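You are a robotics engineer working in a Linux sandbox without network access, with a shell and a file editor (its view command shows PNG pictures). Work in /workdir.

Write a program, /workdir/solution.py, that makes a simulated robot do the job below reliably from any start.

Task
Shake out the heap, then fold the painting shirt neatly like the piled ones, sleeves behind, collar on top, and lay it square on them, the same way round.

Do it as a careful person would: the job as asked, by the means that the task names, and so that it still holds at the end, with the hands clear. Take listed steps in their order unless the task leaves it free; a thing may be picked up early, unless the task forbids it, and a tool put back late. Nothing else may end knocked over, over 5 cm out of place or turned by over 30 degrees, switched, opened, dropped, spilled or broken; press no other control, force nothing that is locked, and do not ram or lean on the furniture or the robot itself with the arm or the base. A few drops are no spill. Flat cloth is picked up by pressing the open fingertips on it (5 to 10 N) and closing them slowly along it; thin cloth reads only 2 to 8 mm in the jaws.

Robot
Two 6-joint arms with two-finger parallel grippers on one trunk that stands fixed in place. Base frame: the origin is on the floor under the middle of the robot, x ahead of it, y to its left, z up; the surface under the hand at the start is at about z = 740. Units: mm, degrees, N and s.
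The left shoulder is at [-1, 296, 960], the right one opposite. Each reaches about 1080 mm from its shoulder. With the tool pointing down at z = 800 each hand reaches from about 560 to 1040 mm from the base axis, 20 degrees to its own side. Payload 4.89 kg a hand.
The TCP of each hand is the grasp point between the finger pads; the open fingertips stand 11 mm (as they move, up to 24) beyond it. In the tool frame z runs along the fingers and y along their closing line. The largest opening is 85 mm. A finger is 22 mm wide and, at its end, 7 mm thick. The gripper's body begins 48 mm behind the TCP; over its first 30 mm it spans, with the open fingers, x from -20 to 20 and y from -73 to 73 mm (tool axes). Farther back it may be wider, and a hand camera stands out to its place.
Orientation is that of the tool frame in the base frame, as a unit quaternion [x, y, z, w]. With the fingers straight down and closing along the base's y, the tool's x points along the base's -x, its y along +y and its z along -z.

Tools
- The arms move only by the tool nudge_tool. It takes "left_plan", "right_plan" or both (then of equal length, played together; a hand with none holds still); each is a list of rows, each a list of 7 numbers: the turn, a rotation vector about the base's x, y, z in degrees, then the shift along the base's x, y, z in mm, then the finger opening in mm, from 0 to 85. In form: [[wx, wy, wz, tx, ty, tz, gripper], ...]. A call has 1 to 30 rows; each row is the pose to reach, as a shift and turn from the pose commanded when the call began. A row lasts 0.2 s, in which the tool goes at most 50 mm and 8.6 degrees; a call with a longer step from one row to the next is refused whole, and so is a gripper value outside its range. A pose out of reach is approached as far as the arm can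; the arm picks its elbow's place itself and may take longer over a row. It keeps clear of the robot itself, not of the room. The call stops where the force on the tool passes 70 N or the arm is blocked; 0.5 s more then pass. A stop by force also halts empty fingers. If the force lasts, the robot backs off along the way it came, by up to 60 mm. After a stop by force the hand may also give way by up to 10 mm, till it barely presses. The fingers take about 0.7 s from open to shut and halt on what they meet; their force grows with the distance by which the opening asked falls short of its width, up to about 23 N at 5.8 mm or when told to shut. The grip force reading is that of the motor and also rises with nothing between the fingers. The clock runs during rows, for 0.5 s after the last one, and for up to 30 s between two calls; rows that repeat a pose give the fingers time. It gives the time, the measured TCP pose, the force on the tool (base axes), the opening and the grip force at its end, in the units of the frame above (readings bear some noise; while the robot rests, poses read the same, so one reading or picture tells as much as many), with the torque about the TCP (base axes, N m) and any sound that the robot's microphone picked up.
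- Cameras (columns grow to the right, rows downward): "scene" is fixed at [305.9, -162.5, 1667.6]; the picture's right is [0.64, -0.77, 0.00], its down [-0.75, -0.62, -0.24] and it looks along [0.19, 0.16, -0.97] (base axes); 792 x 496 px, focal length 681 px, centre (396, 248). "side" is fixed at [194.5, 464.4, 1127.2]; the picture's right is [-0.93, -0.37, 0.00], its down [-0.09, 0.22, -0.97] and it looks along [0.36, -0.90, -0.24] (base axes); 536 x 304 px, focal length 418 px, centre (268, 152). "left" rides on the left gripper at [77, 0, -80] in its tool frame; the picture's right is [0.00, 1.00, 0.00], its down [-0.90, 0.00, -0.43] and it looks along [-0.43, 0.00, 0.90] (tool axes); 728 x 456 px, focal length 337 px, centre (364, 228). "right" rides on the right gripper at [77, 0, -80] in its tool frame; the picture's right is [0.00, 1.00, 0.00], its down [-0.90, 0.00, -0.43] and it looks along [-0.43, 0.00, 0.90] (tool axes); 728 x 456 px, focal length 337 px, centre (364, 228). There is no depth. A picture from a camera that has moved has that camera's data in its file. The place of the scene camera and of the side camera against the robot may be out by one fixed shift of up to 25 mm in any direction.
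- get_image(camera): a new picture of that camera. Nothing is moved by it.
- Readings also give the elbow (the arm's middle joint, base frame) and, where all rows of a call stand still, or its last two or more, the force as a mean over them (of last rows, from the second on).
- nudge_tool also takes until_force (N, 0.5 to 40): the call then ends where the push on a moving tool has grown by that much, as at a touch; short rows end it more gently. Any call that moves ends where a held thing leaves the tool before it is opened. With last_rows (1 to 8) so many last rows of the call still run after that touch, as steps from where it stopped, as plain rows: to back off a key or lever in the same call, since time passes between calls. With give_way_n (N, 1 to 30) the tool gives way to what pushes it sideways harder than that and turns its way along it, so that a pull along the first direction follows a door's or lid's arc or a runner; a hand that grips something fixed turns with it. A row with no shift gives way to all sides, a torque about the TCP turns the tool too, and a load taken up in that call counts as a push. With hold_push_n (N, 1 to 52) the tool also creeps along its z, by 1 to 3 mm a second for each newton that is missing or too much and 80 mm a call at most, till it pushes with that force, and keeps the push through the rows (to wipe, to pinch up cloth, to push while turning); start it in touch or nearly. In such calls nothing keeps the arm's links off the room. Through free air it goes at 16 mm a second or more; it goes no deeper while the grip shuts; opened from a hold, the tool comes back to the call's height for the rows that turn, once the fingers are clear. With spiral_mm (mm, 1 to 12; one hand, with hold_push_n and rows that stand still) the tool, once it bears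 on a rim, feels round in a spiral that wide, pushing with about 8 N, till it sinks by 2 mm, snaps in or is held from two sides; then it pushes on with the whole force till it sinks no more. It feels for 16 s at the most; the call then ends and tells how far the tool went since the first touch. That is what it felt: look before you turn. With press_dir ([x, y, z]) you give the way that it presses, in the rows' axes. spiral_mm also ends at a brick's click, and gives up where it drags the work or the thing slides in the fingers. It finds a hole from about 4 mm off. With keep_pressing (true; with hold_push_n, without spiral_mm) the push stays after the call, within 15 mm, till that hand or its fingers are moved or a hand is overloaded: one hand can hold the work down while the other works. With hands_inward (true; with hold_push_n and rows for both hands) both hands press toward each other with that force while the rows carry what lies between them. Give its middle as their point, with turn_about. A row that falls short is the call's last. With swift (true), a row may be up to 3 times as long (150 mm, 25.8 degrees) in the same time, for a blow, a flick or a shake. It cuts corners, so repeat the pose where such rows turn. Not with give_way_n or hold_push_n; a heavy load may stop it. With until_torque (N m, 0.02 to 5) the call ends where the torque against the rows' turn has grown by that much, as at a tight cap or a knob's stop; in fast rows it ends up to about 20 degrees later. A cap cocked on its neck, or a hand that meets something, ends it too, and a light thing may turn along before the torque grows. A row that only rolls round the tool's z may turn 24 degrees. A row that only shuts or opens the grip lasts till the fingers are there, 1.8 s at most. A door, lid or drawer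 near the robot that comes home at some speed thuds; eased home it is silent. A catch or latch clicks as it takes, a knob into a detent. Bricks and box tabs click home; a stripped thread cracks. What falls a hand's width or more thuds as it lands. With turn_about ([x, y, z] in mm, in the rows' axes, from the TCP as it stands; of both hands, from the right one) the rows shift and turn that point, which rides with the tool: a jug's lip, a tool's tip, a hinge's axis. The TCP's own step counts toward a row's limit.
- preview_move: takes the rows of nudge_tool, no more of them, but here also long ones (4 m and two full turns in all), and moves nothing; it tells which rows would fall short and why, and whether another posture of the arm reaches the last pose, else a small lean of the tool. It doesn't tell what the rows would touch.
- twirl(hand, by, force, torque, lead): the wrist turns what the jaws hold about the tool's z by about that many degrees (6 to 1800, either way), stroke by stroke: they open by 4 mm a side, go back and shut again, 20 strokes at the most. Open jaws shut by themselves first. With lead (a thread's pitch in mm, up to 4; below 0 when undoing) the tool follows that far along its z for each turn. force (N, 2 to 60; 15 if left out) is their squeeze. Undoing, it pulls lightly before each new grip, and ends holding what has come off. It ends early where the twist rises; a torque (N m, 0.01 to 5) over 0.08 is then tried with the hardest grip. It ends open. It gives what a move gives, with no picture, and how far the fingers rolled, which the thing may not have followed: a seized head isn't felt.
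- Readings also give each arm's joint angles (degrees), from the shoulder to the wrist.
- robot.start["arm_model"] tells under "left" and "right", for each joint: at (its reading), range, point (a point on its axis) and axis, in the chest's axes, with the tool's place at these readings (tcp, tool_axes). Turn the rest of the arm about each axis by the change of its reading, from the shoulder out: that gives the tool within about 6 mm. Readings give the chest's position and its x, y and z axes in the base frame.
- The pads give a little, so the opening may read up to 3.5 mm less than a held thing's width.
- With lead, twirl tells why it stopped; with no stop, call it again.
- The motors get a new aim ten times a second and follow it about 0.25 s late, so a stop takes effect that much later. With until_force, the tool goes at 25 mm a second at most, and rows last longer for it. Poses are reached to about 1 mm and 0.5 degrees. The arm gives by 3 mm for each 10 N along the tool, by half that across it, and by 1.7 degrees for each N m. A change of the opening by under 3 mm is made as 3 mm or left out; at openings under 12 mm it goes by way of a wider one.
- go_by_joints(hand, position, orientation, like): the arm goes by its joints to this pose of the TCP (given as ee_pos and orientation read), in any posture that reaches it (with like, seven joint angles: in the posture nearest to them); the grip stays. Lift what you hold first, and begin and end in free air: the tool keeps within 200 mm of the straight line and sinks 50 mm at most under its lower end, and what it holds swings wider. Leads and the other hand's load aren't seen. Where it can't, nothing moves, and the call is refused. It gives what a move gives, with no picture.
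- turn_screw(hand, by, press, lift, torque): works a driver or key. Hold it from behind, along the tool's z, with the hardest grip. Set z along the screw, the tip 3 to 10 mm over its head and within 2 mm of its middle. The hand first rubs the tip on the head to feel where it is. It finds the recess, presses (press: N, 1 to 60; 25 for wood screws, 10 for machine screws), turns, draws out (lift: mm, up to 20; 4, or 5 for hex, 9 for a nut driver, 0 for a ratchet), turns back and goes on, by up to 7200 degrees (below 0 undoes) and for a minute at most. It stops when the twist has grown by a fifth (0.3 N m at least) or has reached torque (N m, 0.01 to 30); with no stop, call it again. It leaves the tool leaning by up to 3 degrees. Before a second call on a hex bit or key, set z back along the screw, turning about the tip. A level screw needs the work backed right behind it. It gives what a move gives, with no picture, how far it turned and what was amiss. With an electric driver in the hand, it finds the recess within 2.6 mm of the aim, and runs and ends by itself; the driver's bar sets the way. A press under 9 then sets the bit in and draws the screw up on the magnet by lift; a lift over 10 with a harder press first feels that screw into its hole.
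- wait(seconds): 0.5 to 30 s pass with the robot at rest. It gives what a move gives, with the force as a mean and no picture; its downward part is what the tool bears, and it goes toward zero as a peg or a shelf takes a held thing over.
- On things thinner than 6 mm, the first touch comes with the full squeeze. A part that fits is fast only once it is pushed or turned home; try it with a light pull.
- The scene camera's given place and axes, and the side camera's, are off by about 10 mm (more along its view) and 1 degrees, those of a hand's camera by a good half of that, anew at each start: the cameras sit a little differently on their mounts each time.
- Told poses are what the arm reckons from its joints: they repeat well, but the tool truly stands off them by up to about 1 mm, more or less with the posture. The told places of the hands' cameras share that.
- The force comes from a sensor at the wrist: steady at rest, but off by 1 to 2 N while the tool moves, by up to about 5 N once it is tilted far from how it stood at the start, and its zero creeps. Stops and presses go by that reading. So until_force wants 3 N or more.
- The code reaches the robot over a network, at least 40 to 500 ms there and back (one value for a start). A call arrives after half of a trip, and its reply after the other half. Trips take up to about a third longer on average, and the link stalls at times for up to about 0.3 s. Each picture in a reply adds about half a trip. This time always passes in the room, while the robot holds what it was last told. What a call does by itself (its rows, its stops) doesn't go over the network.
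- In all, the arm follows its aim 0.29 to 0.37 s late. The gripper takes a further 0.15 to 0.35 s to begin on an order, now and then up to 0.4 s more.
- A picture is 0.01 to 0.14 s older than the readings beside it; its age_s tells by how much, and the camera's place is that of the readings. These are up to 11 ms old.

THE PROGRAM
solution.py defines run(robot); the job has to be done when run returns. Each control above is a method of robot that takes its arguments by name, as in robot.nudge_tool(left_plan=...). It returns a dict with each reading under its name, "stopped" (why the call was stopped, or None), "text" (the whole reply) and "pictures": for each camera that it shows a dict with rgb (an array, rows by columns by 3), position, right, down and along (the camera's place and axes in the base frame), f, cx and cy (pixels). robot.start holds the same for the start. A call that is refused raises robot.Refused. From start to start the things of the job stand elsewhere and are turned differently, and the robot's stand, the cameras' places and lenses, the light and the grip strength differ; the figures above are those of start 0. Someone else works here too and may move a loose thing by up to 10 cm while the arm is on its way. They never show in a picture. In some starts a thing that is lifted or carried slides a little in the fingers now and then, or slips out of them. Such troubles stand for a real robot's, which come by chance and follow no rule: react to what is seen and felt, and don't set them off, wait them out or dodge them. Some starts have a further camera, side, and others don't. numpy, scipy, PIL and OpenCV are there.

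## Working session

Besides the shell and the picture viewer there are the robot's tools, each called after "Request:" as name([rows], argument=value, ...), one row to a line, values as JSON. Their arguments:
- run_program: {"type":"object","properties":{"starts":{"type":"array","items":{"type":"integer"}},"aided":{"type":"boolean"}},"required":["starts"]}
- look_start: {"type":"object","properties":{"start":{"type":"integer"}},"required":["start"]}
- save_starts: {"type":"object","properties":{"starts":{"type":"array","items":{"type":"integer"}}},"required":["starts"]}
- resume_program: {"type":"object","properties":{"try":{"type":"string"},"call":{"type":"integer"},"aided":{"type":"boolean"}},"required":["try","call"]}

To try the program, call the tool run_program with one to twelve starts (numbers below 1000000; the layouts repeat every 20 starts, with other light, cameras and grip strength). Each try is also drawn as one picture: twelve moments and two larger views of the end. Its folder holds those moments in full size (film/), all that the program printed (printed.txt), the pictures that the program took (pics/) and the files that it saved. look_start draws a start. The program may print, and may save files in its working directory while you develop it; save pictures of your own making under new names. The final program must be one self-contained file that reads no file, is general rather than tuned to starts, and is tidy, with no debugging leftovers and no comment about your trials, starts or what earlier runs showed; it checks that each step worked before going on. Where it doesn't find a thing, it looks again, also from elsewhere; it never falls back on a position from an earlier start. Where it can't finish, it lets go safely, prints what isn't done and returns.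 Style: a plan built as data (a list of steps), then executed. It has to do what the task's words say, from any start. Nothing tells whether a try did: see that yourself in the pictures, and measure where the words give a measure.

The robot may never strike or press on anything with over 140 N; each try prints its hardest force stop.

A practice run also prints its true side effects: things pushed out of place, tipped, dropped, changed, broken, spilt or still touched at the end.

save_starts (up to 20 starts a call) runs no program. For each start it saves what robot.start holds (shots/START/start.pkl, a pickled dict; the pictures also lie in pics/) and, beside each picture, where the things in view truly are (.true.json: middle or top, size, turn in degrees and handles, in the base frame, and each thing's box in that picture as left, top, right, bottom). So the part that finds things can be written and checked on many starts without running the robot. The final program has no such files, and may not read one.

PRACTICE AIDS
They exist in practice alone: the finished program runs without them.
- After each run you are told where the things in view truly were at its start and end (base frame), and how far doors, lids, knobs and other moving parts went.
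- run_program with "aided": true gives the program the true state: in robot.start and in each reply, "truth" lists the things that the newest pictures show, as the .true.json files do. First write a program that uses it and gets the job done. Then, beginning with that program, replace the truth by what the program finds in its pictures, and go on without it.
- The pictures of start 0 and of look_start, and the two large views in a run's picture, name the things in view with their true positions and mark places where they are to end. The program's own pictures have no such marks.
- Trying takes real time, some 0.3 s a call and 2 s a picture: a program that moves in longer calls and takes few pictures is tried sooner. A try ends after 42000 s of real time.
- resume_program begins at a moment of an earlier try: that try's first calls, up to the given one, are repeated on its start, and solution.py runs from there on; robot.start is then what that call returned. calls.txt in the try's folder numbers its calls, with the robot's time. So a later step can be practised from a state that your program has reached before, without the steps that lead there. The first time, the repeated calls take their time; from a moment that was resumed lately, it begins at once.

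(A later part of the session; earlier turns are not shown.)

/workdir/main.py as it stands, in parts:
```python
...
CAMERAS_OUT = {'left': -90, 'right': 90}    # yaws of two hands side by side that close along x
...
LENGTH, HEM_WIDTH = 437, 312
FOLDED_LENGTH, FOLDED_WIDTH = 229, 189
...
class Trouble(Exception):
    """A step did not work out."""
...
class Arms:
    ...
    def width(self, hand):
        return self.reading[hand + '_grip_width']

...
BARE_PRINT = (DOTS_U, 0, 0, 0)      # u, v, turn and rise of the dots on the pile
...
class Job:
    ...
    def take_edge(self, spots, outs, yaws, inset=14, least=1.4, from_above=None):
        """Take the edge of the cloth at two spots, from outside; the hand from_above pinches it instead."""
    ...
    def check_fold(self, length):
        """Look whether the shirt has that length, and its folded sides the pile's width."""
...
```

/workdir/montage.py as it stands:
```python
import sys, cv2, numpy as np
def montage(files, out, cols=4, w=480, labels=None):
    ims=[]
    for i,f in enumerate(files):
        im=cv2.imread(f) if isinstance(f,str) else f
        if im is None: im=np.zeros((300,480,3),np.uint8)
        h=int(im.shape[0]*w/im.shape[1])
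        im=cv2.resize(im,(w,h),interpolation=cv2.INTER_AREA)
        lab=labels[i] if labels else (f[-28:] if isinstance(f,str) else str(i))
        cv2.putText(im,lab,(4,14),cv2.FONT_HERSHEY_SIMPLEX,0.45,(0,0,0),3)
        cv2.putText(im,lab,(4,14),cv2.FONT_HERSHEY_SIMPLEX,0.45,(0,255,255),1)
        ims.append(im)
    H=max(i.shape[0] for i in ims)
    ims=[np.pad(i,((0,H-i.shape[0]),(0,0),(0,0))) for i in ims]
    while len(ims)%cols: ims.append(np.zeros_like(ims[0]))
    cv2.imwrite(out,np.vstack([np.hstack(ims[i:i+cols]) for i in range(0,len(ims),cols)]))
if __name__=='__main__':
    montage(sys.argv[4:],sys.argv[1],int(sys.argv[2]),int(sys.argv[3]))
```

```bash
cd /workdir && sed -n 420,800p main.py
```

```text
        return found

    def dot_rows(self):
        """Every complete row of the print's dots, in the order of DOTS."""
        pinks, greens, reds, blues = map(self.spots, DOTS)
        return [np.array([pink, green, red, blue])
                for blue in blues for red in reds if 20 < np.linalg.norm(red - blue) < 36
                for green in greens if np.linalg.norm(green - 2 * red + blue) < 8
                for pink in pinks if np.linalg.norm(pink - 3 * red + 2 * blue) < 12]

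    def wearers_right(self, outline):
        """The way to the wearer's right on this piece of cloth, or None if its print does not show."""
        blues, reds = ([p for p in self.spots(tint, False) if depth(outline, p) > 0] for tint in ('blue', 'red'))
        pairs = [red - blue for blue in blues for red in reds if 12 < np.linalg.norm(red - blue) < 40]
        return unit(pairs[0]) if pairs else None

    def collar(self, frame):
        """The dark lines round the collar of a folded shirt, a cell for each millimetre of u and v."""
        shade = np.log(self.rgb[..., 0] + 5)
        lines = np.clip(cv2.GaussianBlur(shade, (0, 0), 6) - cv2.GaussianBlur(shade, (0, 0), 2.5), -.02, .02)
        cells = frame.at(*np.mgrid[26:96, -69:69][..., None]) - MAP_ORIGIN
        return cv2.remap(lines, cells.astype(np.float32), None, cv2.INTER_LINEAR)


def likeness(collar, model, play=14):
    """How well the worse half of a collar matches the model's, up to 1, if it may be shifted by `play`."""
    middle = collar.shape[1] // 2
    return min(cv2.matchTemplate(collar[:, half], model[:, half][play:-play, play:-play], cv2.TM_CCOEFF_NORMED).max()
               for half in (slice(middle + play), slice(middle - play, None)))


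def evenly(outline):
    points = ndimage.gaussian_filter1d(outline, 2, axis=0, mode='wrap')
    if cv2.contourArea(points.astype(np.float32), True) < 0:
        points = points[::-1]
    points = np.r_[points, points[:1]]
    run_length = np.r_[0, np.cumsum(np.linalg.norm(np.diff(points, axis=0), axis=1))]
    at = np.arange(0, run_length[-1], 2)
    return np.c_[np.interp(at, run_length, points[:, 0]), np.interp(at, run_length, points[:, 1])]


def depth(outline, point):
    """How far the point lies inside the outline."""
    return cv2.pointPolygonTest(outline.astype(np.float32), tuple(map(float, point)), True)


def extreme(points, way):
    """The tip of the points in that direction."""
    if not len(points):
        raise Trouble('the shirt has an unexpected shape')
    reach = points @ unit(way)
    near_tip = (reach > reach.max() - 3) & (np.linalg.norm(points - points[reach.argmax()], axis=1) < 25)
    return points[near_tip].mean(0)


def far_ends(outline):
    distances = np.linalg.norm(outline[:, None] - outline, axis=2)
    return outline[list(np.unravel_index(distances.argmax(), distances.shape))]


def other_ends(outline):
    """For a shirt that hung slantwise by its far ends: the tip that hung lowest, and the end farther from it."""
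    ends = far_ends(outline)
    way = perp(unit(ends[0] - ends[1]))
    aside = (outline - ends[0]) @ way
    tip = extreme(outline, way * np.sign(aside.max() + aside.min()))
    return [tip, max(ends, key=lambda end: np.linalg.norm(end - tip))]


def find_hem(outline):
    """Two square corners a hem's width apart with a straight edge between them; the shirt lies to their left."""
    count, span = len(outline), 15
    bend = wrap(heading((np.roll(outline, -span, 0) - outline).T) - heading((outline - np.roll(outline, span, 0)).T))
    corners = np.flatnonzero((bend > 30) & (bend >= ndimage.maximum_filter1d(bend, 2 * span + 1, mode='wrap')))
    best, hem = 3.6, None
    for i in corners:
        for j in corners:
            width = np.linalg.norm(outline[j] - outline[i])
            if not HEM_WIDTH - 65 < width < HEM_WIDTH + 40:
                continue
            inward = perp(outline[j] - outline[i]) / width
            bow = (outline[np.arange(i, i + (j - i) % count) % count] - outline[i]) @ inward
            skew = [wrap(heading(outline[(k + step) % count] - outline[k]) - heading(inward))
                    for k, step in ((i, -35), (j, 35))]
            misfit = abs(bow).max() / 12 + np.sum(np.square(skew)) / 30 ** 2 + ((width - HEM_WIDTH) / 38) ** 2
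            if misfit < best:
                best, hem = misfit, outline[[i, j]]
    log('   hem', hem if hem is not None else None, best)  #DEV
    return hem


def edge_point(outline, point, out):
    """Where the line through `point` along `out` leaves the cloth."""
    offsets = outline - point
    beside = (abs(offsets @ perp(out)) < 6) & (abs(offsets @ out) < 45)
    return point + out * (offsets[beside] @ out).max() if beside.any() else point


def neck_frame(outline, foot, up):
    """The frame from the middle of the neck to `foot`, the middle of the other end."""
    frame = Frame(foot, up)
    for _ in range(3):
        v = frame.of(outline)[:, 1]
        tips = [extreme(outline[(v * side > 5) & (v * side < 85)], frame.up + .2 * side * frame.across)
                for side in (1, -1)]
        frame = Frame(np.mean(tips, 0), np.mean(tips, 0) - foot)
    return frame


def side_edge(frame, outline, side, first, last):
    """How far out one side lies, every 10 mm from u = first to u = last."""
    u, v = frame.of(outline).T
    return np.array([np.max(v[abs(u - at) < 5] * side, initial=0) for at in np.arange(first, last, 10)])


# ---------------------------------------------------------------- the job

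LEANS = (35, 30, 25, 20, 14, 8)
BARE_PRINT = (DOTS_U, 0, 0, 0)      # u, v, turn and rise of the dots on the pile
GATHERED = 25                       # cloth that a pinch from above draws into the jaws
TAPER = 6                           # the hem is folded this much narrower, to stay hidden behind the chest
STACKED = 22                        # what one more shirt adds to the pile's height

# Ways to lay the shirt on the pile: the first pitch of both hands, and the last pitch and splay of the
# left one. More pitch keeps that hand clear of the right shoulder, more splay lets it reach farther.
POSTURES = ((45, 42, 10), (58, 42, 20), (68, 42, 20), (58, 38, 28))


class Job:
    def __init__(self, robot):
        self.arms = Arms(robot)
        self.mount = np.zeros(6)
        self.pile = self.pile_top = None        # frame and height of the pile's top shirt
        self.pile_home = None                   # where the pile stood, once it has been drawn nearer
        self.pile_collar = None                 # how the collar of the pile's top shirt looks
        self.top_print = BARE_PRINT             # how the uppermost row of dots lies on the pile
        self.on_pile = False                    # whether the shirt may be lying on the pile
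        self.view = self.outline = None         # the shirt as last seen
        self.shirt = self.length = None         # its frame and its length in that frame
        self.open_side = 0                      # the side that is not yet folded in, while the other is
        self.middle_y = 0                       # where the shirt is spread, clear of the pile
        self.rolls = CAMERAS_OUT                # which way round the hands hold the shirt
        self.misses = 0                         # pinches in a row that missed
        import os; self.n = int(os.getcwd().split('start')[-1]) if 'start' in os.getcwd() else 6  #DEV

    # -- looking

    def look(self, eye=None, z=TABLE + 4):
        """See the whole outline of the shirt, adding pictures from elsewhere as needed."""
        arms, view = self.arms, TopView(self.mount, z)
        eye = np.array((325, self.middle_y) if eye is None else eye, float)
        elsewhere = [(470, 0), (300, -250), (300, 220), (470, -300), (470, 220)]
        pile_body = np.array([[*self.pile.at(u, v), height] for u in (-20, FOLDED_LENGTH + 20)
                              for v in (-115, 115) for height in (TABLE, self.pile_top + 5)])
        self.park_left()
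        for _ in range(6):
            arms.fly(right=eye_pose(np.r_[np.clip(eye, (250, -350), (480, 220)), TABLE + 530]))
            outlines = view.add(arms.picture(), pile_body).outlines()
            cut = view.cut_off(outlines[0]) if outlines else []
            if outlines and not len(cut):
                break
            eye = cut[len(cut) // 2] - (130, 0) if outlines else elsewhere.pop() if elsewhere else eye
        if not outlines:
            raise Trouble('the shirt is not to be seen')
        self.view, self.outline = view, outlines[0]
        self.shots = getattr(self, 'shots', 0) + 1  #DEV
        cv2.imwrite(f'top{self.shots:02d}.jpg', np.clip(view.rgb[650:1250, 110:710, ::-1], 0, 255).astype(np.uint8).transpose(1, 0, 2)[::-1, ::-1])  #DEV

    def park_left(self):
        if np.linalg.norm(self.arms.pose('left')[:3] - PARKED['left'][:3]) > 20:
            self.arms.fly(left=PARKED['left'])

    def pile_dots(self, eye, near=None):
        """A picture from the pose `eye`, and the uppermost dots of the pile in it or None."""
        self.arms.fly(right=eye)
        picture, z = self.arms.picture(), (self.pile_top or TABLE + 36) + self.top_print[3]
        rows = TopView(self.mount, z).add(picture).dot_rows()
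        rows = [row for row in rows if near is None or np.linalg.norm(row.mean(0) - near) < 220]
        return picture, np.c_[min(rows, key=lambda row: row[0, 1]), [z] * 4] if rows else None

    def set_pile(self, dots):
        u, v, turn, rise = self.top_print
        up = toward(heading(dots[3] - dots[0]) + 90 - turn)
        self.pile, self.pile_top = Frame(dots[:, :2].mean(0) + up * u - perp(up) * v, up), dots[:, 2].mean() - rise
        self.middle_y = max(0, max(self.pile.at(at, FOLDED_WIDTH / 2)[1] for at in (0, FOLDED_LENGTH)) + 265)
        log('   pile', self.pile.origin, heading(up), self.pile_top)  #DEV

    def view_pile(self):
        """A picture of the pile from above, and the uppermost dots in it."""
        near = self.pile.at(FOLDED_LENGTH / 2, 0)
        for aside in ((0, 0), (60, 90), (60, -90), (-50, 0)):
            x, y = near + aside
            eye = eye_pose(np.array([max(x, 350), y, self.pile_top + 470]), lean=(11, 0))
            if self.arms.reaches({'right': eye}):
                picture, dots = self.pile_dots(eye, near)
                if dots is not None:
                    return picture, dots
        raise Trouble('the print on the pile is not to be seen')

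    def look_at_pile(self):
        picture, dots = self.view_pile()
        self.set_pile(dots)
        self.pile_collar = TopView(self.mount, self.pile_top).add(picture).collar(self.pile)

    def find_pile(self):
        """Find the pile by its print, and learn from several views of it how the hand camera sits."""
        self.park_left()
        self.mount = np.zeros(6)
        for xy in ((490, -450), (490, -620), (450, -250), (560, -450)):
            dots = self.pile_dots(pose(xy, 1120, lean=(15, 0), opening=85))[1]
            if dots is not None:
                break
        else:
            raise Trouble('the pile is not to be seen')
        sights = []
        for yaw, lean, distance, aside in (
                (0, (25, 0), 300, (50, 0)), (70, (20, 20), 260, (30, 0)), (70, (0, -12), 330, (0, 0)),
                (0, (-5, 0), 300, (0, 100)), (-60, (15, -25), 280, (40, -60)), (-60, (25, 15), 240, (0, 0)),
                (0, (45, 0), 220, (0, -60))):
            ray = rotation(pose((0, 0), 0, yaw, lean)).apply([-.2, 0, .98])
            eye = eye_pose(dots.mean(0) - ray * distance + [*aside, 0], yaw, lean)
            if self.arms.reaches({'right': eye}):
                picture, seen = self.pile_dots(eye, dots.mean(0)[:2])
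                if seen is not None:
                    sights.append((picture, project(picture, self.mount, seen)))
        self.arms.fly(right=pose((490, -450), 1080, lean=(10, 0), opening=85))
        if len(sights) < 4:
            raise Trouble('the pile was seen from too few sides')
        mount, dots, pixel_error = fit_mount(sights, dots)
        log('   mount', len(sights), np.round(mount, 2).tolist(), dots, round(pixel_error, 2))  #DEV
        if pixel_error > 1:
            raise Trouble('the views of the pile do not agree')
        self.mount = mount
        self.set_pile(dots)

    # -- opening the shirt

    def take(self, grips_at, slide=0, least=1.4, leans=LEANS):
        """Bring both hands over grips_at(lean), with the most lean in reach, and pinch."""
        arms = self.arms
        grips = grips_at(leans[0])
        near = nearer_in_line(grips)
        ready = {h: pose((450, SIDE[h] * 230), 990, grips[h][3], opening=grips[h][6]) for h in HANDS}
        arms.fly(**ready)

        def entry(lean):
            ways = {}
            for hand, grip in grips_at(lean).items():
                short = changed(grip, run_up(grip, slide))
                above = changed(short, rise=70)
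                ways[hand] = [ready[hand] if hand == near else above, above, short]
            return ways

        lean = arms.first_in_reach(leans, entry)
        arms.fly(**{h: way[:2 if near else 1] for h, way in entry(lean).items()})
        arms.pinch(grips_at(lean), slide, least * (1 - .12 * self.misses))
        self.misses = 0

    def take_edge(self, spots, outs, yaws, inset=14, least=1.4, from_above=None):
        """Take the edge of the cloth at two spots, from outside; the hand from_above pinches it instead."""
        inset += 5 * self.misses

        def grips_at(lean):
            grips = {h: edge_pose(spots[h] - outs[h] * inset, TABLE, outs[h], lean, yaws[h], 30) for h in HANDS}
            if from_above:
                grips[from_above] = changed(grips[from_above], lean=outs[from_above] * 12, opening=36)
            return grips

        self.take(grips_at, 22 + inset, least)

    def take_ends(self, ends, last_turn=0):
        """Pinch two ends of the shirt from above; ends[0] is for the left hand."""
        line = unit(ends[0] - ends[1])
        turn, inset = wrap(heading(line) - 90), 14 + 8 * self.misses
        self.rolls = rolls_for(turn, last_turn)
        log('   ends', *ends, turn)  #DEV
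        spots = {h: end - line * SIDE[h] * inset for h, end in zip(HANDS, ends)}
        self.take(lambda lean: {h: pose(spots[h], TABLE + 2, turn + self.rolls[h], line * SIDE[h] * lean, 36)
                                for h in HANDS}, leans=(12, 6, 0))

    def withdraw(self, **goals):
        """Take the hands back to their own sides, one after the other where they are in each other's way."""
        arms = self.arms
        now = {h: arms.pose(h) for h in HANDS}
        goals = {'left': PARKED['left'], 'right': pose((450, -200), 1020, opening=85), **goals}
        first = 'left' if now['left'][1] < -200 else nearer_in_line(now)
        if first:
            arms.fly(**{first: goals[first]})
        arms.fly(**goals)

    def hang_and_shake(self, height, widest):
        """Lift what both hands hold, draw it taut and shake it. Gives the width at which it is held."""
        arms, rolls, middle, z = self.arms, self.rolls, np.array([500, self.middle_y]), TABLE + height
        width = np.clip(arms.gap(), 200, widest - 30)
        arms.move({h: changed(arms.pose(h), rise=50) for h in HANDS})
        arms.move(one_after_another(*[abreast(middle, TABLE + height * share, width, rolls) for share in (.55, 1)]))
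        self.fault('hang')  #DEV
        taut = arms.move(abreast(middle, z, widest, rolls), step=10, until_force=4)
        arms.say('taut')  #DEV
        width = arms.gap() - 8 * taut
        swings = [abreast(middle + AHEAD * way * 70, z + 10 + way * 15, width, rolls) for way in (1, -1, 1, -1)]
        arms.move(one_after_another(*swings, abreast(middle, z, width, rolls)), step=148, rest=2, swift=True)
        arms.check_hold()
        return width

    def trail(self, width, start, end, first_pitch, last_pitches):
        """Lay the hanging shirt down: the hands go from start to end, each an (x, z), leaning the way they go."""
        arms, start, end = self.arms, np.array(start, float), np.array(end, float)

        def ways(last_pitch):
            stages = []
            for on, down, turned in ((0, 0, 0), (.14, .11, 0), (.77, .79, .5), (.93, .94, 1), (1, 1, 1)):
                x, z = start + (end - start) * (on, down)
                pitch = np.sign(end[0] - start[0]) * (first_pitch + (last_pitch - first_pitch) * turned)
                stages.append(abreast(np.array([x, self.middle_y]), z, width, self.rolls, AHEAD, pitch))
            return one_after_another(*stages)

        arms.move(ways(arms.first_in_reach(last_pitches, lambda pitch: with_release(ways(pitch)))))
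        arms.say('laid')  #DEV
        arms.release()
        self.withdraw()

    def shake_by_ends(self, ends):
        """Shake the shirt out by two ends and lay it down; held by its sleeves, it then shows its hem."""
        self.take_ends(ends)
        width = self.hang_and_shake(365, 520)
        self.trail(width, (685, TABLE + 365), (340, TABLE + 25), 20, (0,))

    def change_hands(self, ends):
        """Turn the shirt a quarter turn by two ends, so that each hand can take the other one. Gives these."""
        arms, middle = self.arms, np.array([520., self.middle_y])
        self.take_ends(ends, last_turn=90)
        turn = wrap(heading(ends[0] - ends[1]) - 90)
        arms.move({h: changed(arms.pose(h), rise=50) for h in HANDS})
        arms.move(one_after_another(*[
            abreast(middle, TABLE + height, 420, self.rolls, toward(turn + (90 - turn) * share))
            for share, height in ((.1, 200), (.4, 260), (.7, 260), (1, 200), (1, 20))]))
        arms.say('turned')  #DEV
        arms.release()
        self.withdraw()
        self.look(middle - (90, 0))
        return [extreme(self.outline, AHEAD * way) for way in (1, -1)]

    def lay_by_hem(self, corners, out):
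        """Hang the shirt by its hem and lay it down flat, hem away from the robot."""
        line = unit(corners[0] - corners[1])
        turn = wrap(heading(line) - 90)
        self.rolls = rolls_for(turn)
        spots = {h: edge_point(self.outline, corner - line * SIDE[h] * 12, out) for h, corner in zip(HANDS, corners)}
        self.take_edge(spots, dict.fromkeys(HANDS, out), {h: turn + self.rolls[h] for h in HANDS})
        width = self.hang_and_shake(LENGTH + 25, HEM_WIDTH - 20)
        self.trail(width, (HEM_X - LENGTH - 13, TABLE + LENGTH + 25), (HEM_X - 8, TABLE + 10), 0, (38, 33, 28, 22))

    def lies_ready(self, hem):
        """Whether the shirt lies spread out, face down and where it can be folded."""
        foot, up = hem.mean(0), perp(unit(hem[1] - hem[0]))
        if up @ AHEAD > -.96 or abs(foot[0] - HEM_X) > 35 or self.view.wearers_right(self.outline) is not None:
            return False
        shirt = neck_frame(self.outline, foot, up)
        length = shirt.of(edge_point(self.outline, foot, -up))[0]
        body = [side_edge(shirt, self.outline, side, 240, LENGTH - 40) for side in (1, -1)]
        sleeves = [side_edge(shirt, self.outline, side, 60, 220).max() for side in (1, -1)]
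        log('   flat?', shirt.origin, heading(shirt.up), heading(up), length, np.min(body), np.max(body), np.array(sleeves))  #DEV
        if (abs(length - LENGTH) < 20 and shirt.up @ up > np.cos(np.radians(7)) and min(sleeves) > HEM_WIDTH / 2 + 25
                and np.min(body) > HEM_WIDTH / 2 - 30 and np.max(body) < HEM_WIDTH / 2 + 20):
            self.shirt, self.length, self.open_side = shirt, length, 0
        return self.shirt is not None

    def spread_out(self):
        """Shake the shirt out by its sleeves, then by its hem, till it lies flat and face down.

        To end up the right way round on the pile, it must hang with the wearer's right in the left hand.
        """
        self.shirt, shaken = None, False
        for _ in range(12):
            self.look()
            self.on_pile = False
            hem = find_hem(self.outline)
            if hem is None:
                self.look(self.outline.mean(0) - (60, 0))
                ends = other_ends(self.outline) if shaken else far_ends(self.outline)
```

```bash
cd /workdir && sed -n 800,1200p main.py; cat judge.py
```

```text
                ends = other_ends(self.outline) if shaken else far_ends(self.outline)
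                self.shake_by_ends(sorted(ends, key=lambda p: -p[1]))
                shaken = True
                continue
            if self.lies_ready(hem):
                return
            up, right = perp(unit(hem[1] - hem[0])), self.view.wearers_right(self.outline)
            corners = hem[::-1] if right is None or right @ (hem[1] - hem[0]) > 0 else hem
            line = unit(corners[0] - corners[1])
            top = self.outline[(self.outline - hem[0]) @ up > 120]
            sleeves = [extreme(top, line * side + .2 * up) for side in (1, -1)]
            log('   handed', right if right is not None else None, heading(line))  #DEV
            if line[1] > .6 and shaken:
                self.lay_by_hem(corners, -up)
                shaken = False
            else:
                self.shake_by_ends(sleeves if line[1] > -.15 else self.change_hands(sleeves[::-1]))
                shaken = True
        raise Trouble('the shirt does not lie flat')

    # -- folding

    def fold_over(self, ends_at, arch_share, step):
        """Carry the held edge over to ends_at(lean), with the most lean in reach, and let go."""
        arms = self.arms

        def ways(lean):
            return {h: arch(arms.pose(h), end, arch_share * np.linalg.norm(end[:2] - arms.pose(h)[:2]))
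                    for h, end in ends_at(lean).items()}

        chosen = ways(arms.first_in_reach(LEANS, lambda lean: with_release(ways(lean))))
        self.fault('fold', chosen)  #DEV
        arms.move(chosen, step=step)
        arms.say('folded')  #DEV
        arms.check_hold()
        arms.release()
        self.withdraw()

    def follow(self):
        """Look at the flat or partly folded shirt and find its frame again."""
        self.look(z=TABLE + 6)
        shirt, side = Frame(self.outline.mean(0), self.shirt.up), self.open_side
        for _ in range(2):
            end = shirt.of(self.outline)[:, 0].max()
            edges = {s: side_edge(shirt, self.outline, s, end - 60, end - 20).mean() for s in (1, -1)}
            v = side * (edges[side] - HEM_WIDTH / 2 - 2) if side else (edges[1] - edges[-1]) / 2
            foot = edge_point(self.outline, shirt.at(end, v), -shirt.up)
            shirt = neck_frame(self.outline, foot, shirt.up)
        self.shirt, self.length = shirt, shirt.of(foot)[0]
        log('   frame', shirt.origin, heading(shirt.up), self.length)  #DEV

    def check_fold(self, length):
        """Look whether the shirt has that length, and its folded sides the pile's width."""
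        self.follow()
        edges = np.array([side_edge(self.shirt, self.outline, side, 50, self.length - 20)
                          for side in (1, -1) if side != self.open_side])
        log('   edges', edges[:, ::3].astype(int).tolist())  #DEV
        excess = edges - FOLDED_WIDTH / 2
        if abs(self.length - length) > 22 or abs(excess).max() > 21 or abs(excess.mean()) > 13:
            raise Trouble('the fold is not straight')

    def fold_side(self, side):
        """Fold one side with its sleeve onto the back."""
        shirt = self.shirt
        out, u = shirt.across * side, shirt.of(self.outline)[:, 0]
        hem_hand, sleeve_hand = HANDS[::side]
        corner = extreme(self.outline[u > LENGTH / 2], out - shirt.up)
        sleeve = extreme(self.outline[abs(u - 110) < 12], out)
        spots = {sleeve_hand: sleeve, hem_hand: edge_point(self.outline, corner + shirt.up * 12, out)}
        heights = {sleeve_hand: TABLE + 20, hem_hand: TABLE + 14}
        log('   side', side, *[shirt.of(p) for p in spots.values()])  #DEV
        self.take_edge(spots, dict.fromkeys(HANDS, out), dict.fromkeys(HANDS, 0), from_above=sleeve_hand)
        held = {h: shirt.of(self.arms.pose(h)[:2]) for h in HANDS}
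        held[sleeve_hand][1] -= side * GATHERED
        held[hem_hand][1] += side * TAPER
        self.fold_over(lambda lean: {h: edge_pose(shirt.at(u, side * FOLDED_WIDTH - v), heights[h], -out, lean, 0)
                                     for h, (u, v) in held.items()}, .36, 30)
        self.open_side = 0 if self.open_side else -side
        self.check_fold(LENGTH)

    def fold_in_half(self):
        """Fold the hem up to the shoulders."""
        shirt = self.shirt
        v = {h: SIDE[h] * (side_edge(shirt, self.outline, SIDE[h], self.length - 45, self.length - 15).mean() - 16)
             for h in HANDS}
        spots = {h: edge_point(self.outline, shirt.at(self.length, v[h]), -shirt.up) for h in HANDS}
        outs = {h: unit(-shirt.up + .2 * SIDE[h] * shirt.across) for h in HANDS}
        self.take_edge(spots, outs, CAMERAS_OUT, inset=19, least=2)
        inset = {h: self.length - shirt.of(self.arms.pose(h)[:2])[0] for h in HANDS}
        self.fold_over(lambda lean: {h: holding_pose(h, shirt.at(31 + inset[h], v[h]), TABLE + 24, -shirt.up, -lean, 7)
                                     for h in HANDS}, .42, 35)
        self.check_fold(FOLDED_LENGTH)

    # -- stacking

    def bundle_grips(self):
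        """Where the hands take the folded shirt: beside the collar, far enough in to hold the hem too."""
        u = np.clip(61 + self.length - FOLDED_LENGTH, 57, 71) + 6 * self.misses
        edges = {h: min(side_edge(self.shirt, self.outline, SIDE[h], 50, 90).mean(), 100) for h in HANDS}
        return {h: np.array([u, SIDE[h] * (edges[h] - 15 - 8 * self.misses)]) for h in HANDS}

    def lifting_ways(self, held):
        """The ways on which the hands, at the places `held` on the folded shirt, bring it to hang."""
        shirt = self.shirt
        return {h: [holding_pose(h, shirt.at(u + (self.length - u) * on, v), TABLE + (self.length - u) * up,
                                 -shirt.up, pitch, 10)
                    for on, up, pitch in ((.3, .6, -20), (.7, .95, -6), (.9, 1.45, 0))] for h, (u, v) in held.items()}

    def laying_ways(self, held, pile, posture, spare=0):
        """The ways on which the hanging shirt is carried to a pile and trailed onto it, face up.

        For a rehearsal they also go farther back, by the share `spare`.
        """
        first, ways = np.array([posture[0], 10]), {}
        start = self.length + 6 - .7 * (first[0] - 45)      # cloth hangs out beyond pitched fingers
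        shares = (1, 1.12), (1 + spare, .93), (.7, .8), (.4, .54), (.27, .38), (.15, .21), (.05, .04), (0, 0)
        for hand, (u, v) in held.items():
            last, hanging = np.array(posture[1:] if hand == 'left' else (42, 10)), self.length - u + 8
            way = [holding_pose(hand, pile.at(start * back + (u - 10) * (1 - back), v),
                                self.pile_top + 17 + hanging * up, pile.up, *(first * back + last * (1 - back)))
                   for back, up in shares]
            ways[hand] = [changed(way[0], (120, 125))] + way
        return ways

    def push_pile(self, distance, turn):
        """Slide the pile by pushing the foot of its side with the open fingers."""
        arms, side = self.arms, -np.sign(distance)
        stages = [(0, 45, 190), (0, 35, 30), (0, 30, 0), *[(i / 6, 0, 0) for i in range(7)], (1, 35, 10), (1, 45, 190)]

        def way(lean):
            poses = []
            for share, gap, rise in stages:
                pile = self.pile.slid(distance * share, turn * share)
                spot = pile.at(FOLDED_LENGTH / 2 - 18, side * (FOLDED_WIDTH / 2 + 8 + gap))
                yaw = heading(pile.up) + 90 * side
                poses.append(pose(spot, TABLE - 9 + lean / 5 + rise, yaw, pile.across * side * lean, 85))
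            return poses

        poses = way(arms.first_in_reach((16, 8, 0), lambda lean: {'right': way(lean)}))
        arms.fly(right=poses[0])
        arms.move({'right': poses[1:3]})
        arms.move({'right': poses[3:-2]}, step=14, rest=1)
        arms.say('pushed')  #DEV
        arms.move({'right': poses[-2:]})
        self.pile = self.pile.slid(distance, turn)

    def slide_pile(self, goal):
        """Push the pile till it is seen to stand at the frame `goal`."""
        for _ in range(4):
            self.look_at_pile()
            u, v = self.pile.of(goal.at(FOLDED_LENGTH / 2, 0)) - (FOLDED_LENGTH / 2, 0)
            log('   off by', u, v, heading(goal.up) - heading(self.pile.up))  #DEV
            if abs(v) < 15:
                return
            self.push_pile(np.sign(v) * np.hypot(u, v), heading(goal.up) - heading(self.pile.up))
        raise Trouble('the pile does not slide')

    def bring_pile_in_reach(self):
        """Both hands lay the shirt down, so a pile beyond the left arm's reach is drawn nearer for a moment."""
        self.look_at_pile()
        held = self.bundle_grips()
        lifted = self.lifting_ways(held)

        def place(distance):
            """On an arc that keeps the pile from drifting away from the robot."""
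            return self.pile.slid(distance, max(0, -2 * heading(self.pile.up)))

        def rehearsal(choice):
            ways = with_release(self.laying_ways(held, place(choice[0]), choice[1], spare=.07))
            return {h: lifted[h][-1:] + ways[h] for h in HANDS}

        choices = [(distance, posture) for distance in (0, *range(60, 350, 40)) for posture in POSTURES[1:3]]
        distance = self.arms.first_in_reach(choices, rehearsal)[0]
        if distance:
            self.pile_home = self.pile_home or self.pile
            self.slide_pile(place(distance + 15))

    def lift_bundle(self):
        """Hang the folded shirt by the corners of its collar end. Gives the hands' places on it."""
        arms, shirt, spots = self.arms, self.shirt, self.bundle_grips()
        outs = {h: unit(shirt.up + .2 * SIDE[h] * shirt.across) for h in HANDS}
        self.take(lambda lean: {h: edge_pose(shirt.at(*spots[h]), TABLE, outs[h], lean, CAMERAS_OUT[h], 44)
                                for h in HANDS}, slide=spots['left'][0] - 25, least=5.5)
        held = {h: shirt.of(arms.pose(h)[:2]) for h in HANDS}
        arms.move(self.lifting_ways(held), step=30)
        gap = arms.gap()
        arms.move({h: changed(arms.pose(h), shirt.across * SIDE[h] * 9) for h in HANDS}, step=2, until_force=3)
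        arms.say('taut')  #DEV
        for hand in HANDS:
            held[hand][1] += SIDE[hand] * max(0, arms.gap() - gap - 8) / 2
        return held

    def stack(self):
        """Carry the folded shirt to the pile and lay it there face up."""
        arms = self.arms
        held = self.lift_bundle()
        choices = [(posture, spare) for spare in (.04, 0) for posture in POSTURES]
        posture, _ = arms.first_in_reach(choices, lambda how: with_release(self.laying_ways(held, self.pile, *how)))
        ways = self.laying_ways(held, self.pile, posture)
        self.on_pile = True
        arms.move({h: way[:2] for h, way in ways.items()}, step=30, rest=2)
        self.fault('carry')  #DEV
        arms.check_hold(least=3.5)
        arms.move({h: way[2:] for h, way in ways.items()}, step=25)
        arms.say('laid')  #DEV
        arms.release()
        arms.fly(left=[pose((480, 0), 980, opening=85), PARKED['left']])

    def check_stack(self):
        """Look whether the shirt lies face up and square on the pile, with its collar showing."""
        self.top_print = (*self.top_print[:3], STACKED)
        picture, dots = self.view_pile()
        middle, turn = dots[:, :2].mean(0), wrap(heading(dots[3] - dots[0]) + 90 - heading(self.pile.up))
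        view = TopView(self.mount, self.pile_top + STACKED).add(picture)
        u, v = self.pile.of(max(view.outlines(), key=lambda outline: depth(outline, middle), default=dots[:, :2])).T
        self.top_print = (*self.pile.of(middle), turn, STACKED)
        log('   stacked', np.array(self.top_print), np.array([u.min(), u.max(), v.min(), v.max()]))  #DEV
        grid = np.stack(np.meshgrid(np.arange(-60, 290, .7), np.arange(175, -175, -.7), indexing='ij'), -1)  #DEV
        xy = (self.pile.origin - self.pile.up * grid[..., :1] + self.pile.across * grid[..., 1:] - MAP_ORIGIN).astype(np.float32)  #DEV
        im = np.clip(cv2.remap(view.rgb, xy[..., 0], xy[..., 1], cv2.INTER_LINEAR)[..., ::-1], 0, 255).astype(np.uint8).copy()  #DEV
        self.finals = getattr(self, 'finals', 0) + 1; cv2.rectangle(im, (int(80.5 / .7), int(60 / .7)), (int(269.5 / .7), int(289 / .7)), (255, 0, 0), 1); cv2.imwrite(f'final{self.finals}.jpg', im)  #DEV
        overhang = max(-u.min(), u.max() - FOLDED_LENGTH, abs(v).max() - FOLDED_WIDTH / 2, np.ptp(v) - FOLDED_WIDTH)
        if overhang > 21 or np.any(abs(np.subtract(self.top_print, BARE_PRINT))[:3] > (20, 18, 8)):
            raise Trouble('the shirt does not lie square on the pile')
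        log('   collar', likeness(view.collar(self.pile), self.pile_collar) * 100)  #DEV
        if likeness(view.collar(self.pile), self.pile_collar) < .36:
            raise Trouble('the collar does not lie flat')
        self.fault('check')  #DEV

    def put_pile_back(self):
        if self.pile_home:
            self.slide_pile(self.pile_home)
            if self.on_pile: self.check_stack()  #DEV

    def clear_hands(self):
        self.withdraw(right=PARKED['right'])

    # -- getting over trouble

    def let_go(self):
        """Open the hands where they are; what hangs from them is first laid out on the table, drawn to its length."""
        arms = self.arms
        keeper = next((h for h in arms.holding()[::-1] if arms.pose(h)[2] > TABLE + 10), None)
        low = [h for h in HANDS if h != keeper and (h in arms.holding() or arms.pose(h)[2] < TABLE + 150)]
        if low:
            arms.release(low)
        if keeper:
            self.lay_out(keeper)
        self.withdraw()

    def lay_out(self, hand):
        """Lift the shirt by the spot that this hand holds and trail it across the table."""
        way = [pose((480, self.middle_y + SIDE[hand] * aside), TABLE + height)
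               for aside, height in ((220, 520), (210, 440), (-170, 90), (-230, 25))]
        self.withdraw(**{**PARKED, hand: way[0]})
        self.on_pile = False
        self.arms.move({hand: way[1:]})
        self.arms.release([hand])

    def start_over(self):
        """Get the shirt back on the table, out of the hands or off the pile."""
        arms = self.arms
        self.let_go()
        if self.on_pile:
            grip = pose(self.pile.at(FOLDED_LENGTH / 3, 0), self.pile_top + 12, lean=(10, 0), opening=44)
            arms.fly(right=changed(grip, rise=150))
            with suppress(Missed):
                arms.pinch({'right': grip}, 0, 1.4)
                arms.move({'right': changed(arms.pose('right'), rise=250)})
            self.let_go()
        self.top_print, self.misses = BARE_PRINT, 0
        with suppress(Trouble):
            self.look_at_pile()

    def try_again(self):
        """After a pinch that missed: let go and see how the shirt lies now."""
        self.misses += 1
        self.arms.release()
        self.withdraw()
        if self.shirt:
            self.follow()
    def fault(self, where, ways=None):  #DEV
        self.seen = getattr(self, 'seen', {}); self.seen[where] = self.seen.get(where, 0) + 1  #DEV
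        hand = FAULTS.get(self.n, {}).get((where, self.seen[where]))  #DEV
        if not hand: return  #DEV
        log('FAULT', where, hand); self.faulted = True  #DEV
        if ways: self.arms.move({h: w[:5] for h, w in ways.items()}, step=30)  #DEV
        if hand in HANDS: self.arms.move({hand: [changed(self.arms.pose(hand), opening=30)] * 4})  #DEV
        raise Trouble('injected')  #DEV
FAULTS = {}  #DEV


# What is to be done, how, and the step from which to go on if it fails.
PLAN = [
    ('find the pile', Job.find_pile, (), 0),
    ('shake the shirt out and spread it face down', Job.spread_out, (), 1),
    ('fold in the left side', Job.fold_side, (1,), 1),
    ('fold in the right side', Job.fold_side, (-1,), 1),
    ('fold the hem up to the collar', Job.fold_in_half, (), 1),
    ('have the pile in reach of both hands', Job.bring_pile_in_reach, (), 5),
    ('lay the shirt on the pile', Job.stack, (), 1),
    ('check that it lies square', Job.check_stack, (), 1),
    ('have the pile back in its place', Job.put_pile_back, (), 8),
    ('clear the hands', Job.clear_hands, (), 9),
]
ATTEMPTS = 14
TIME_LIMIT = 1500


def run(robot):
    job, step, remedy = Job(robot), 0, None
    for _ in range(ATTEMPTS):
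        try:
            if remedy:
                remedy()
            for step, (name, action, arguments, _) in enumerate(PLAN[step:], step):
                log('==', name, job.arms.reading['time'])  #DEV
                if step == 2 and getattr(job, 'faulted', False) and job.n in STOP_AFTER: return  #DEV
                action(job, *arguments)
            return
        except (Trouble, robot.Refused) as trouble:
            name, _, _, again_from = PLAN[step]
            failure = f'{name} ({trouble})'
            log('TROUBLE', failure)  #DEV
            if isinstance(trouble, robot.Refused): import traceback; log(traceback.format_exc())  #DEV
            if isinstance(trouble, Missed) and job.misses < 2:
                remedy = job.try_again
            else:
                step, remedy = again_from, job.start_over if again_from == 1 else job.let_go
        if job.arms.reading['time'] > TIME_LIMIT:
            break
    for action in (job.let_go, job.put_pile_back, job.clear_hands):
        with suppress(Trouble, robot.Refused):
            action()
    print(f'Not done: {failure}')
STOP_AFTER = ()  #DEV
TIME_LIMIT = 700  #DEV
import sys,glob,json,cv2,numpy as np,os
from multiprocessing import Pool
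from montage import montage
g={}; exec(open('tmp/final.py').read(),g); globals().update({k:v for k,v in g.items() if not k.startswith('__')})
def load(f):
    p=json.load(open(f[:-3]+'json')); p['rgb']=cv2.imread(f)[...,::-1]; return p
def one(d):
    fs=sorted(glob.glob(d+'/pics/*_right.png'),key=lambda f:int(os.path.basename(f).split('_')[0]))[1:]
    m0=np.zeros(6); sights=[]; first=None
    for f in fs[:8]:
        p=load(f)
        if p['position'][2]>1260: continue
        rows=TopView(m0,777).add(p).dot_rows()
        if rows:
            dots=np.c_[min(rows,key=lambda r:r[0,1]),[777]*4]; first=dots if first is None else first
            sights.append((p,project(p,m0,dots)))
    mount,dots,err=fit_mount(sights,first); top=dots[:,2].mean()
    views=[f for f in fs[8:] if abs(json.load(open(f[:-3]+'json'))['position'][2]-top-470)<8]
    num=[int(os.path.basename(f).split('_')[0]) for f in views]
    allnum=[int(os.path.basename(f).split('_')[0]) for f in fs]
    lastlook=max(n for n in allnum if n not in num)
    views=[v for v,n in zip(views,num) if n>lastlook] if sum(n>lastlook for n in num)>1 else views[-2:]
    def row(f,z):
        r=TopView(mount,z).add(load(f)).dot_rows(); return min(r,key=lambda r:r[0,1]) if r else None
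    allv=[f for f in fs[8:] if int(os.path.basename(f).split('_')[0]) in num]
    # bare pile pictures have the rigid print, whose letters sit at the same place relative to the dots
    def patch(f,z,fr,mm=.7):
        v=TopView(mount,z).add(load(f))
        grid=np.stack(np.meshgrid(np.arange(-60,290,mm),np.arange(175,-175,-mm),indexing='ij'),-1)
        xy=(fr.origin-fr.up*grid[...,:1]+fr.across*grid[...,1:]-MAP_ORIGIN).astype(np.float32)
        return v,cv2.remap(v.rgb,xy[...,0],xy[...,1],cv2.INTER_LINEAR)
    def frame(r):
        up=toward(heading(r[3]-r[0])+90); return Frame(r.mean(0)+up*DOTS_U,up)
    calls=[l.split() for l in open(d+'/calls.txt') if l[0].isdigit()]
    times=dict(zip(fs,[float(c[1]) for c in calls if c[3]=='get_image']))
    no=lambda f:int(os.path.basename(f).split('_')[0])
    idx=dict(zip(fs,[i for i,c in enumerate(calls) if c[3]=='get_image']))
    moves=lambda a,b:sum(c[3]=='nudge_tool' for c in calls[idx[a]:idx[b]])
    k=max([i for i in range(len(allv)-1) if moves(allv[i],allv[i+1])>=10],default=len(allv)-1)
    cv2.imwrite('tmp/b'+d.split('start')[1]+'.png',np.clip(patch(allv[k],top,frame(row(allv[k],top)))[1][...,::-1],0,255).astype(np.uint8))
    if k==len(allv)-1: return d+' no stack',None
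    fr=frame(row(allv[k],top)); kb=k; k+=1
    while row(allv[k],top+22) is None and k<len(allv)-1: k+=1
    r=row(allv[k],top+22); v,im=patch(allv[k],top+22,fr)
    U,V=fr.of(max(v.outlines(),key=lambda o:depth(o,r.mean(0)))).T
    im=np.clip(im[...,::-1],0,255).astype(np.uint8).copy()
    cv2.imwrite('tmp/s'+d.split('start')[1]+'.png',im)
    cv2.rectangle(im,(int(80.5/.7),int(60/.7)),(int(269.5/.7),int(289/.7)),(255,0,0),1)
    out='tmp/j'+d.split('start')[1]+'.png'; cv2.imwrite(out,im[40:-40,40:-40])
    du,dv=fr.of(r.mean(0))
    class A:
        pics=[load(allv[kb]),load(allv[k])]
        def reaches(s,w): return True
        def fly(s,**k): pass
        def picture(s): return s.pics.pop(0)
    J=Job.__new__(Job); J.arms=A(); J.mount=mount; J.pile=fr; J.pile_top=top; J.top_print=BARE_PRINT
    J.look_at_pile(); verdict=f'collar {likeness(v.collar(J.pile),J.pile_collar):.2f}'
    try: J.check_stack()
    except Trouble as t: verdict+=' '+str(t)
    return f"{d[5:]} dots {du-DOTS_U:+.0f} {dv:+.0f} turn {wrap(heading(r[3]-r[0])+90-heading(fr.up)):+.1f} u {U.min():.0f}..{U.max():.0f} v {V.min():.0f}..{V.max():.0f} size {np.ptp(U):.0f}x{np.ptp(V):.0f} {verdict} printed: {open(d+'/printed.txt').read().strip()[:80]!r}",out
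if __name__=='__main__':
    ds=sorted(glob.glob(f'runs/{sys.argv[1]}_*'))
    with Pool(2) as p: R=p.map(one,ds)
    for s,_ in R: print(s)
    montage([f for _,f in R if f],'tmp/m.png',4,420,[f[5:-4] for _,f in R if f])
```

```bash
cd /workdir && cp main.py main_v8.py && python3 - <<'EOF'
s=open('main.py').read()
def rep(a,b):
    global s
    assert s.count(a)==1,(s.count(a),a)
    s=s.replace(a,b)
rep("""        self.take_edge(spots, outs, CAMERAS_OUT, inset=19, least=2)
""","""        try:
            self.take_edge(spots, outs, CAMERAS_OUT, inset=19, least=2)
        except Missed:
            raise Trouble('the layers of the hem do not lie flat on each other') from None
""")
rep('''    def check_fold(self, length):
        """Look whether the shirt has that length, and its folded sides the pile's width."""''',
'''    def check_fold(self, length, play):
        """Look whether the shirt has that length, give or take `play`, and its folded sides the pile's width."""''')
rep("if abs(self.length - length) > 22 or","if abs(self.length - length) > play or")
rep("self.check_fold(LENGTH)","self.check_fold(LENGTH, 22)")
rep("self.check_fold(FOLDED_LENGTH)","self.check_fold(FOLDED_LENGTH, 14)")
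rep("(u - 10) * (1 - back)","(u - 14) * (1 - back)")
rep("""        if overhang > 21 or np.any(abs(np.subtract(self.top_print, BARE_PRINT))[:3] > (20, 18, 8)):
            raise Trouble('the shirt does not lie square on the pile')
""","""        if overhang > 21 or np.any(abs(np.subtract(self.top_print, BARE_PRINT))[:3] > (20, 18, 8)):
            raise Trouble('the shirt does not lie square on the pile')
        if np.ptp(u[(abs(v) < 70) & (u > FOLDED_LENGTH / 2)]) > 19:
            raise Trouble('the folded edge is not straight')
""")
open('main.py','w').write(s)
EOF
grep -v '#DEV' main.py > tmp/final.py; awk 'length>120' tmp/final.py; python3 judge.py 033; ls runs | tail -30
```

```text
033_start2012 dots +0 +1 turn -2.4 u 8..221 v -91..95 size 214x185 collar 0.61 printed: ''
033_start2033 dots -9 +5 turn -4.5 u 12..245 v -91..99 size 233x190 collar 0.54 the folded edge is not straight printed: ''
033_start2054 dots +4 -4 turn +0.1 u 8..228 v -94..91 size 220x186 collar 0.72 printed: ''
033_start2075 dots -4 -4 turn +2.6 u 3..230 v -99..97 size 227x195 collar 0.80 printed: ''
033_start2096 dots -9 +1 turn +2.6 u 1..229 v -107..100 size 228x207 collar 0.69 printed: ''
033_start2117 dots +6 +10 turn -1.1 u 7..227 v -101..104 size 220x205 collar 0.79 printed: ''
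033_start2138 dots -3 +5 turn -0.2 u 10..238 v -89..105 size 228x194 collar 0.66 printed: ''
033_start2159 dots +8 -2 turn +1.6 u 9..234 v -98..100 size 225x199 collar 0.78 printed: ''
033_start2169 dots +9 +5 turn -1.8 u 5..229 v -89..98 size 224x187 collar 0.83 printed: ''
033_start2187 dots -6 -1 turn +0.8 u -0..218 v -101..92 size 218x192 collar 0.74 printed: ''
033_start2202 dots -8 +5 turn -2.3 u 4..214 v -89..96 size 210x185 collar 0.69 printed: ''
033_start2231 dots +7 +7 turn +0.8 u 7..239 v -92..95 size 232x187 collar 0.67 printed: ''
031_start72
031_start74
031_start78
031_start79
031_start85
031_start96
032_start1000
032_start1021
032_start1042
032_start1063
032_start1084
032_start1105
032_start1126
032_start1147
032_start1168
032_start1189
032_start1210
032_start1231
033_start2012
033_start2033
033_start2054
033_start2075
033_start2096
033_start2117
033_start2138
033_start2159
033_start2169
033_start2187
033_start2202
033_start2231
```

```bash
cd /workdir && for r in 030 031; do for d in runs/${r}_*; do echo -n "$d: "; grep -A12 'fold the hem' $d/log.txt | grep -E 'pinched|frame' | sed -E 's/.*\] g([0-9.]+) r:.* g([0-9.]+)$/g \1 \2/' | tr '\n' ' '; grep stacked $d/log.txt | tr '\n' ' '; echo; done; done 2>&1 | cut -c1-260
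```

```text
runs/030_start241: g 3.6 2.0    frame [272.7, -18.5] -174.3 230.2    stacked [157.4, 5.5, 0.5, 22.0] [11.3, 227.1, -95.8, 100.9]    stacked [157.2, 5.8, 0.5, 22.0] [10.4, 226.6, -95.6, 100.1] 
runs/030_start43: g 2.8 2.8    frame [269.5, 7.2] -179.4 230.6    stacked [165.3, -6.8, 2.2, 22.0] [11.6, 226.6, -91.6, 95.5]    stacked [165.1, -6.9, 2.2, 22.0] [11.3, 226.2, -91.6, 94.8] 
runs/030_start44: g 3.0 3.0    frame [277.0, -7.4] -178.5 229.0    stacked [158.1, -5.5, 5.5, 22.0] [10.0, 221.2, -101.2, 100.7] 
runs/030_start46: g 3.2 3.2    frame [273.6, -11.4] -176.5 231.6    stacked [149.6, 3.2, -3.3, 22.0] [0.1, 221.9, -97.9, 97.9]    stacked [149.7, 3.2, -3.3, 22.0] [0.2, 221.8, -98.0, 97.8] 
runs/030_start47: g 3.6 3.2    frame [277.2, -14.7] -179.1 231.9    stacked [163.1, -5.0, 3.4, 22.0] [9.7, 230.8, -102.9, 96.9] 
runs/030_start48: g 3.2 2.8    frame [271.2, -11.2] -177.7 228.8    stacked [152.8, 3.5, -2.2, 22.0] [7.5, 219.1, -93.9, 99.6] 
runs/030_start49: g 3.6 2.9    frame [279.4, 6.1] 178.8 228.8    stacked [161.1, 10.8, -4.4, 22.0] [5.5, 227.9, -94.2, 98.3] 
runs/030_start52: g 2.9 3.2    frame [276.1, -15.0] -177.4 233.5    stacked [153.7, 2.0, -3.5, 22.0] [3.9, 223.3, -100.6, 101.2] 
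runs/030_start54: g 2.3 2.3    frame [275.4, 11.7] -177.3 236.7    stacked [144.7, -1.2, -3.2, 22.0] [-1.0, 218.9, -108.4, 108.2] 
runs/030_start62: g 2.3 2.9    frame [274.4, -5.8] -178.7 231.6 g 3.6 4.0    frame [280.8, -4.3] 179.9 225.3    stacked [163.8, 2.0, 2.8, 22.0] [8.6, 222.2, -102.0, 99.1] 
runs/030_start93: g 2.8 2.0    frame [276.3, -12.7] -177.1 233.8    stacked [152.0, 4.3, -3.0, 22.0] [4.9, 222.3, -99.3, 99.9] 
runs/030_start95: g 2.5 1.5    frame [285.8, -17.9] -177.3 426.5 g 3.2 2.9    frame [276.0, -17.9] -177.8 228.7    stacked [159.1, -1.5, 4.6, 22.0] [7.2, 224.7, -101.7, 94.5] 
runs/031_start34: g 4.0 4.3    frame [272.6, -3.1] -176.2 228.7    stacked [151.5, 9.8, -4.1, 22.0] [8.3, 223.3, -88.5, 100.8] 
runs/031_start51: g 4.8 4.4    frame [277.0, -1.1] -178.2 230.2 g 3.7 4.4    frame [277.6, -35.9] -175.0 225.5    stacked [146.5, 13.2, -1.9, 22.0] [8.0, 220.8, -92.0, 106.5]    stacked [146.3, 13.1, -1.9, 22.0] [7.0, 220.1, -92.5, 105.9] 
runs/031_start53: g 3.2 3.6 g 2.9 2.9 g 4.0 3.6    frame [283.9, 8.9] 179.7 229.9    stacked [154.8, 0.3, -0.3, 22.0] [8.1, 223.7, -103.3, 100.4] 
runs/031_start60: g 4.4 4.4    frame [273.8, -8.8] -176.6 228.8    stacked [150.7, 8.5, -2.2, 22.0] [6.8, 220.5, -87.5, 100.9]    stacked [150.6, 8.2, -2.3, 22.0] [6.6, 220.0, -87.7, 100.5] 
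runs/031_start67: g 2.7 2.7    frame [273.5, -19.6] -178.1 234.6    stacked [151.1, 3.1, -3.1, 22.0] [3.9, 224.7, -100.0, 100.9]    stacked [151.2, 3.0, -3.0, 22.0] [4.1, 224.3, -99.6, 100.5] 
runs/031_start70: g 4.3 4.1    frame [289.2, -22.9] -176.4 225.1    stacked [160.2, 1.9, 1.5, 22.0] [10.8, 221.8, -97.1, 100.5]    stacked [160.1, 2.1, 1.4, 22.0] [10.9, 221.6, -96.8, 100.4] 
runs/031_start72: g 3.1 3.7    frame [284.3, -21.5] -175.8 233.8 g 3.7 3.7    frame [279.5, -12.4] -178.7 228.2    stacked [164.5, 3.2, 0.6, 22.0] [8.1, 235.4, -101.6, 99.2]    stacked [151.2, -2.8, -1.4, 22.0] [6.1, 217.0, -106.8, 98.3] 
runs/031_start74: g 3.9 3.6    frame [273.2, 3.9] -178.4 231.0    stacked [148.9, -2.6, 3.0, 22.0] [4.7, 219.7, -97.6, 97.2] 
runs/031_start78: g 4.1 4.1    frame [279.2, -3.8] -179.0 234.9    stacked [164.0, 1.7, -0.5, 22.0] [8.8, 231.5, -93.8, 95.7]    stacked [164.2, 1.7, -0.5, 22.0] [9.6, 231.7, -94.0, 95.6] 
runs/031_start79: g 2.9 2.9    frame [276.8, -9.5] -177.8 232.3 g 3.2 3.2    frame [273.6, -4.5] -177.4 231.3    stacked [150.1, 3.1, -1.0, 22.0] [8.4, 225.7, -93.7, 95.1]    stacked [151.8, -5.9, 2.3, 22.0] [8.5, 221.2, -98.2, 93.5]    stacked [151.7, -6.0, 2
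runs/031_start85: g 3.5 3.5    frame [288.5, 4.0] 179.7 229.5 g 3.9 3.5    frame [271.9, -21.9] -175.7 233.0    stacked [165.3, -0.4, 2.6, 22.0] [10.6, 242.4, -94.4, 100.8]    stacked [165.3, -0.2, 2.6, 22.0] [10.2, 241.8, -94.2, 100.5] 
runs/031_start96: g 3.6 4.3    frame [278.1, -8.9] -178.2 228.2    stacked [154.2, -7.0, 4.2, 22.0] [8.2, 220.9, -96.4, 95.0]    stacked [154.3, -7.3, 4.2, 22.0] [8.3, 220.9, -97.1, 94.7] 
```

```bash
cd /workdir && sed -i 's/(u - 14) \* (1 - back)/(u - 13) * (1 - back)/' main.py && grep -v '#DEV' main.py > tmp/final.py && cp tmp/final.py solution.py && python3 -c "import solution" && python3 -m pyflakes solution.py 2>&1 | head
```

```text
python3.13: No module named pyflakes
```

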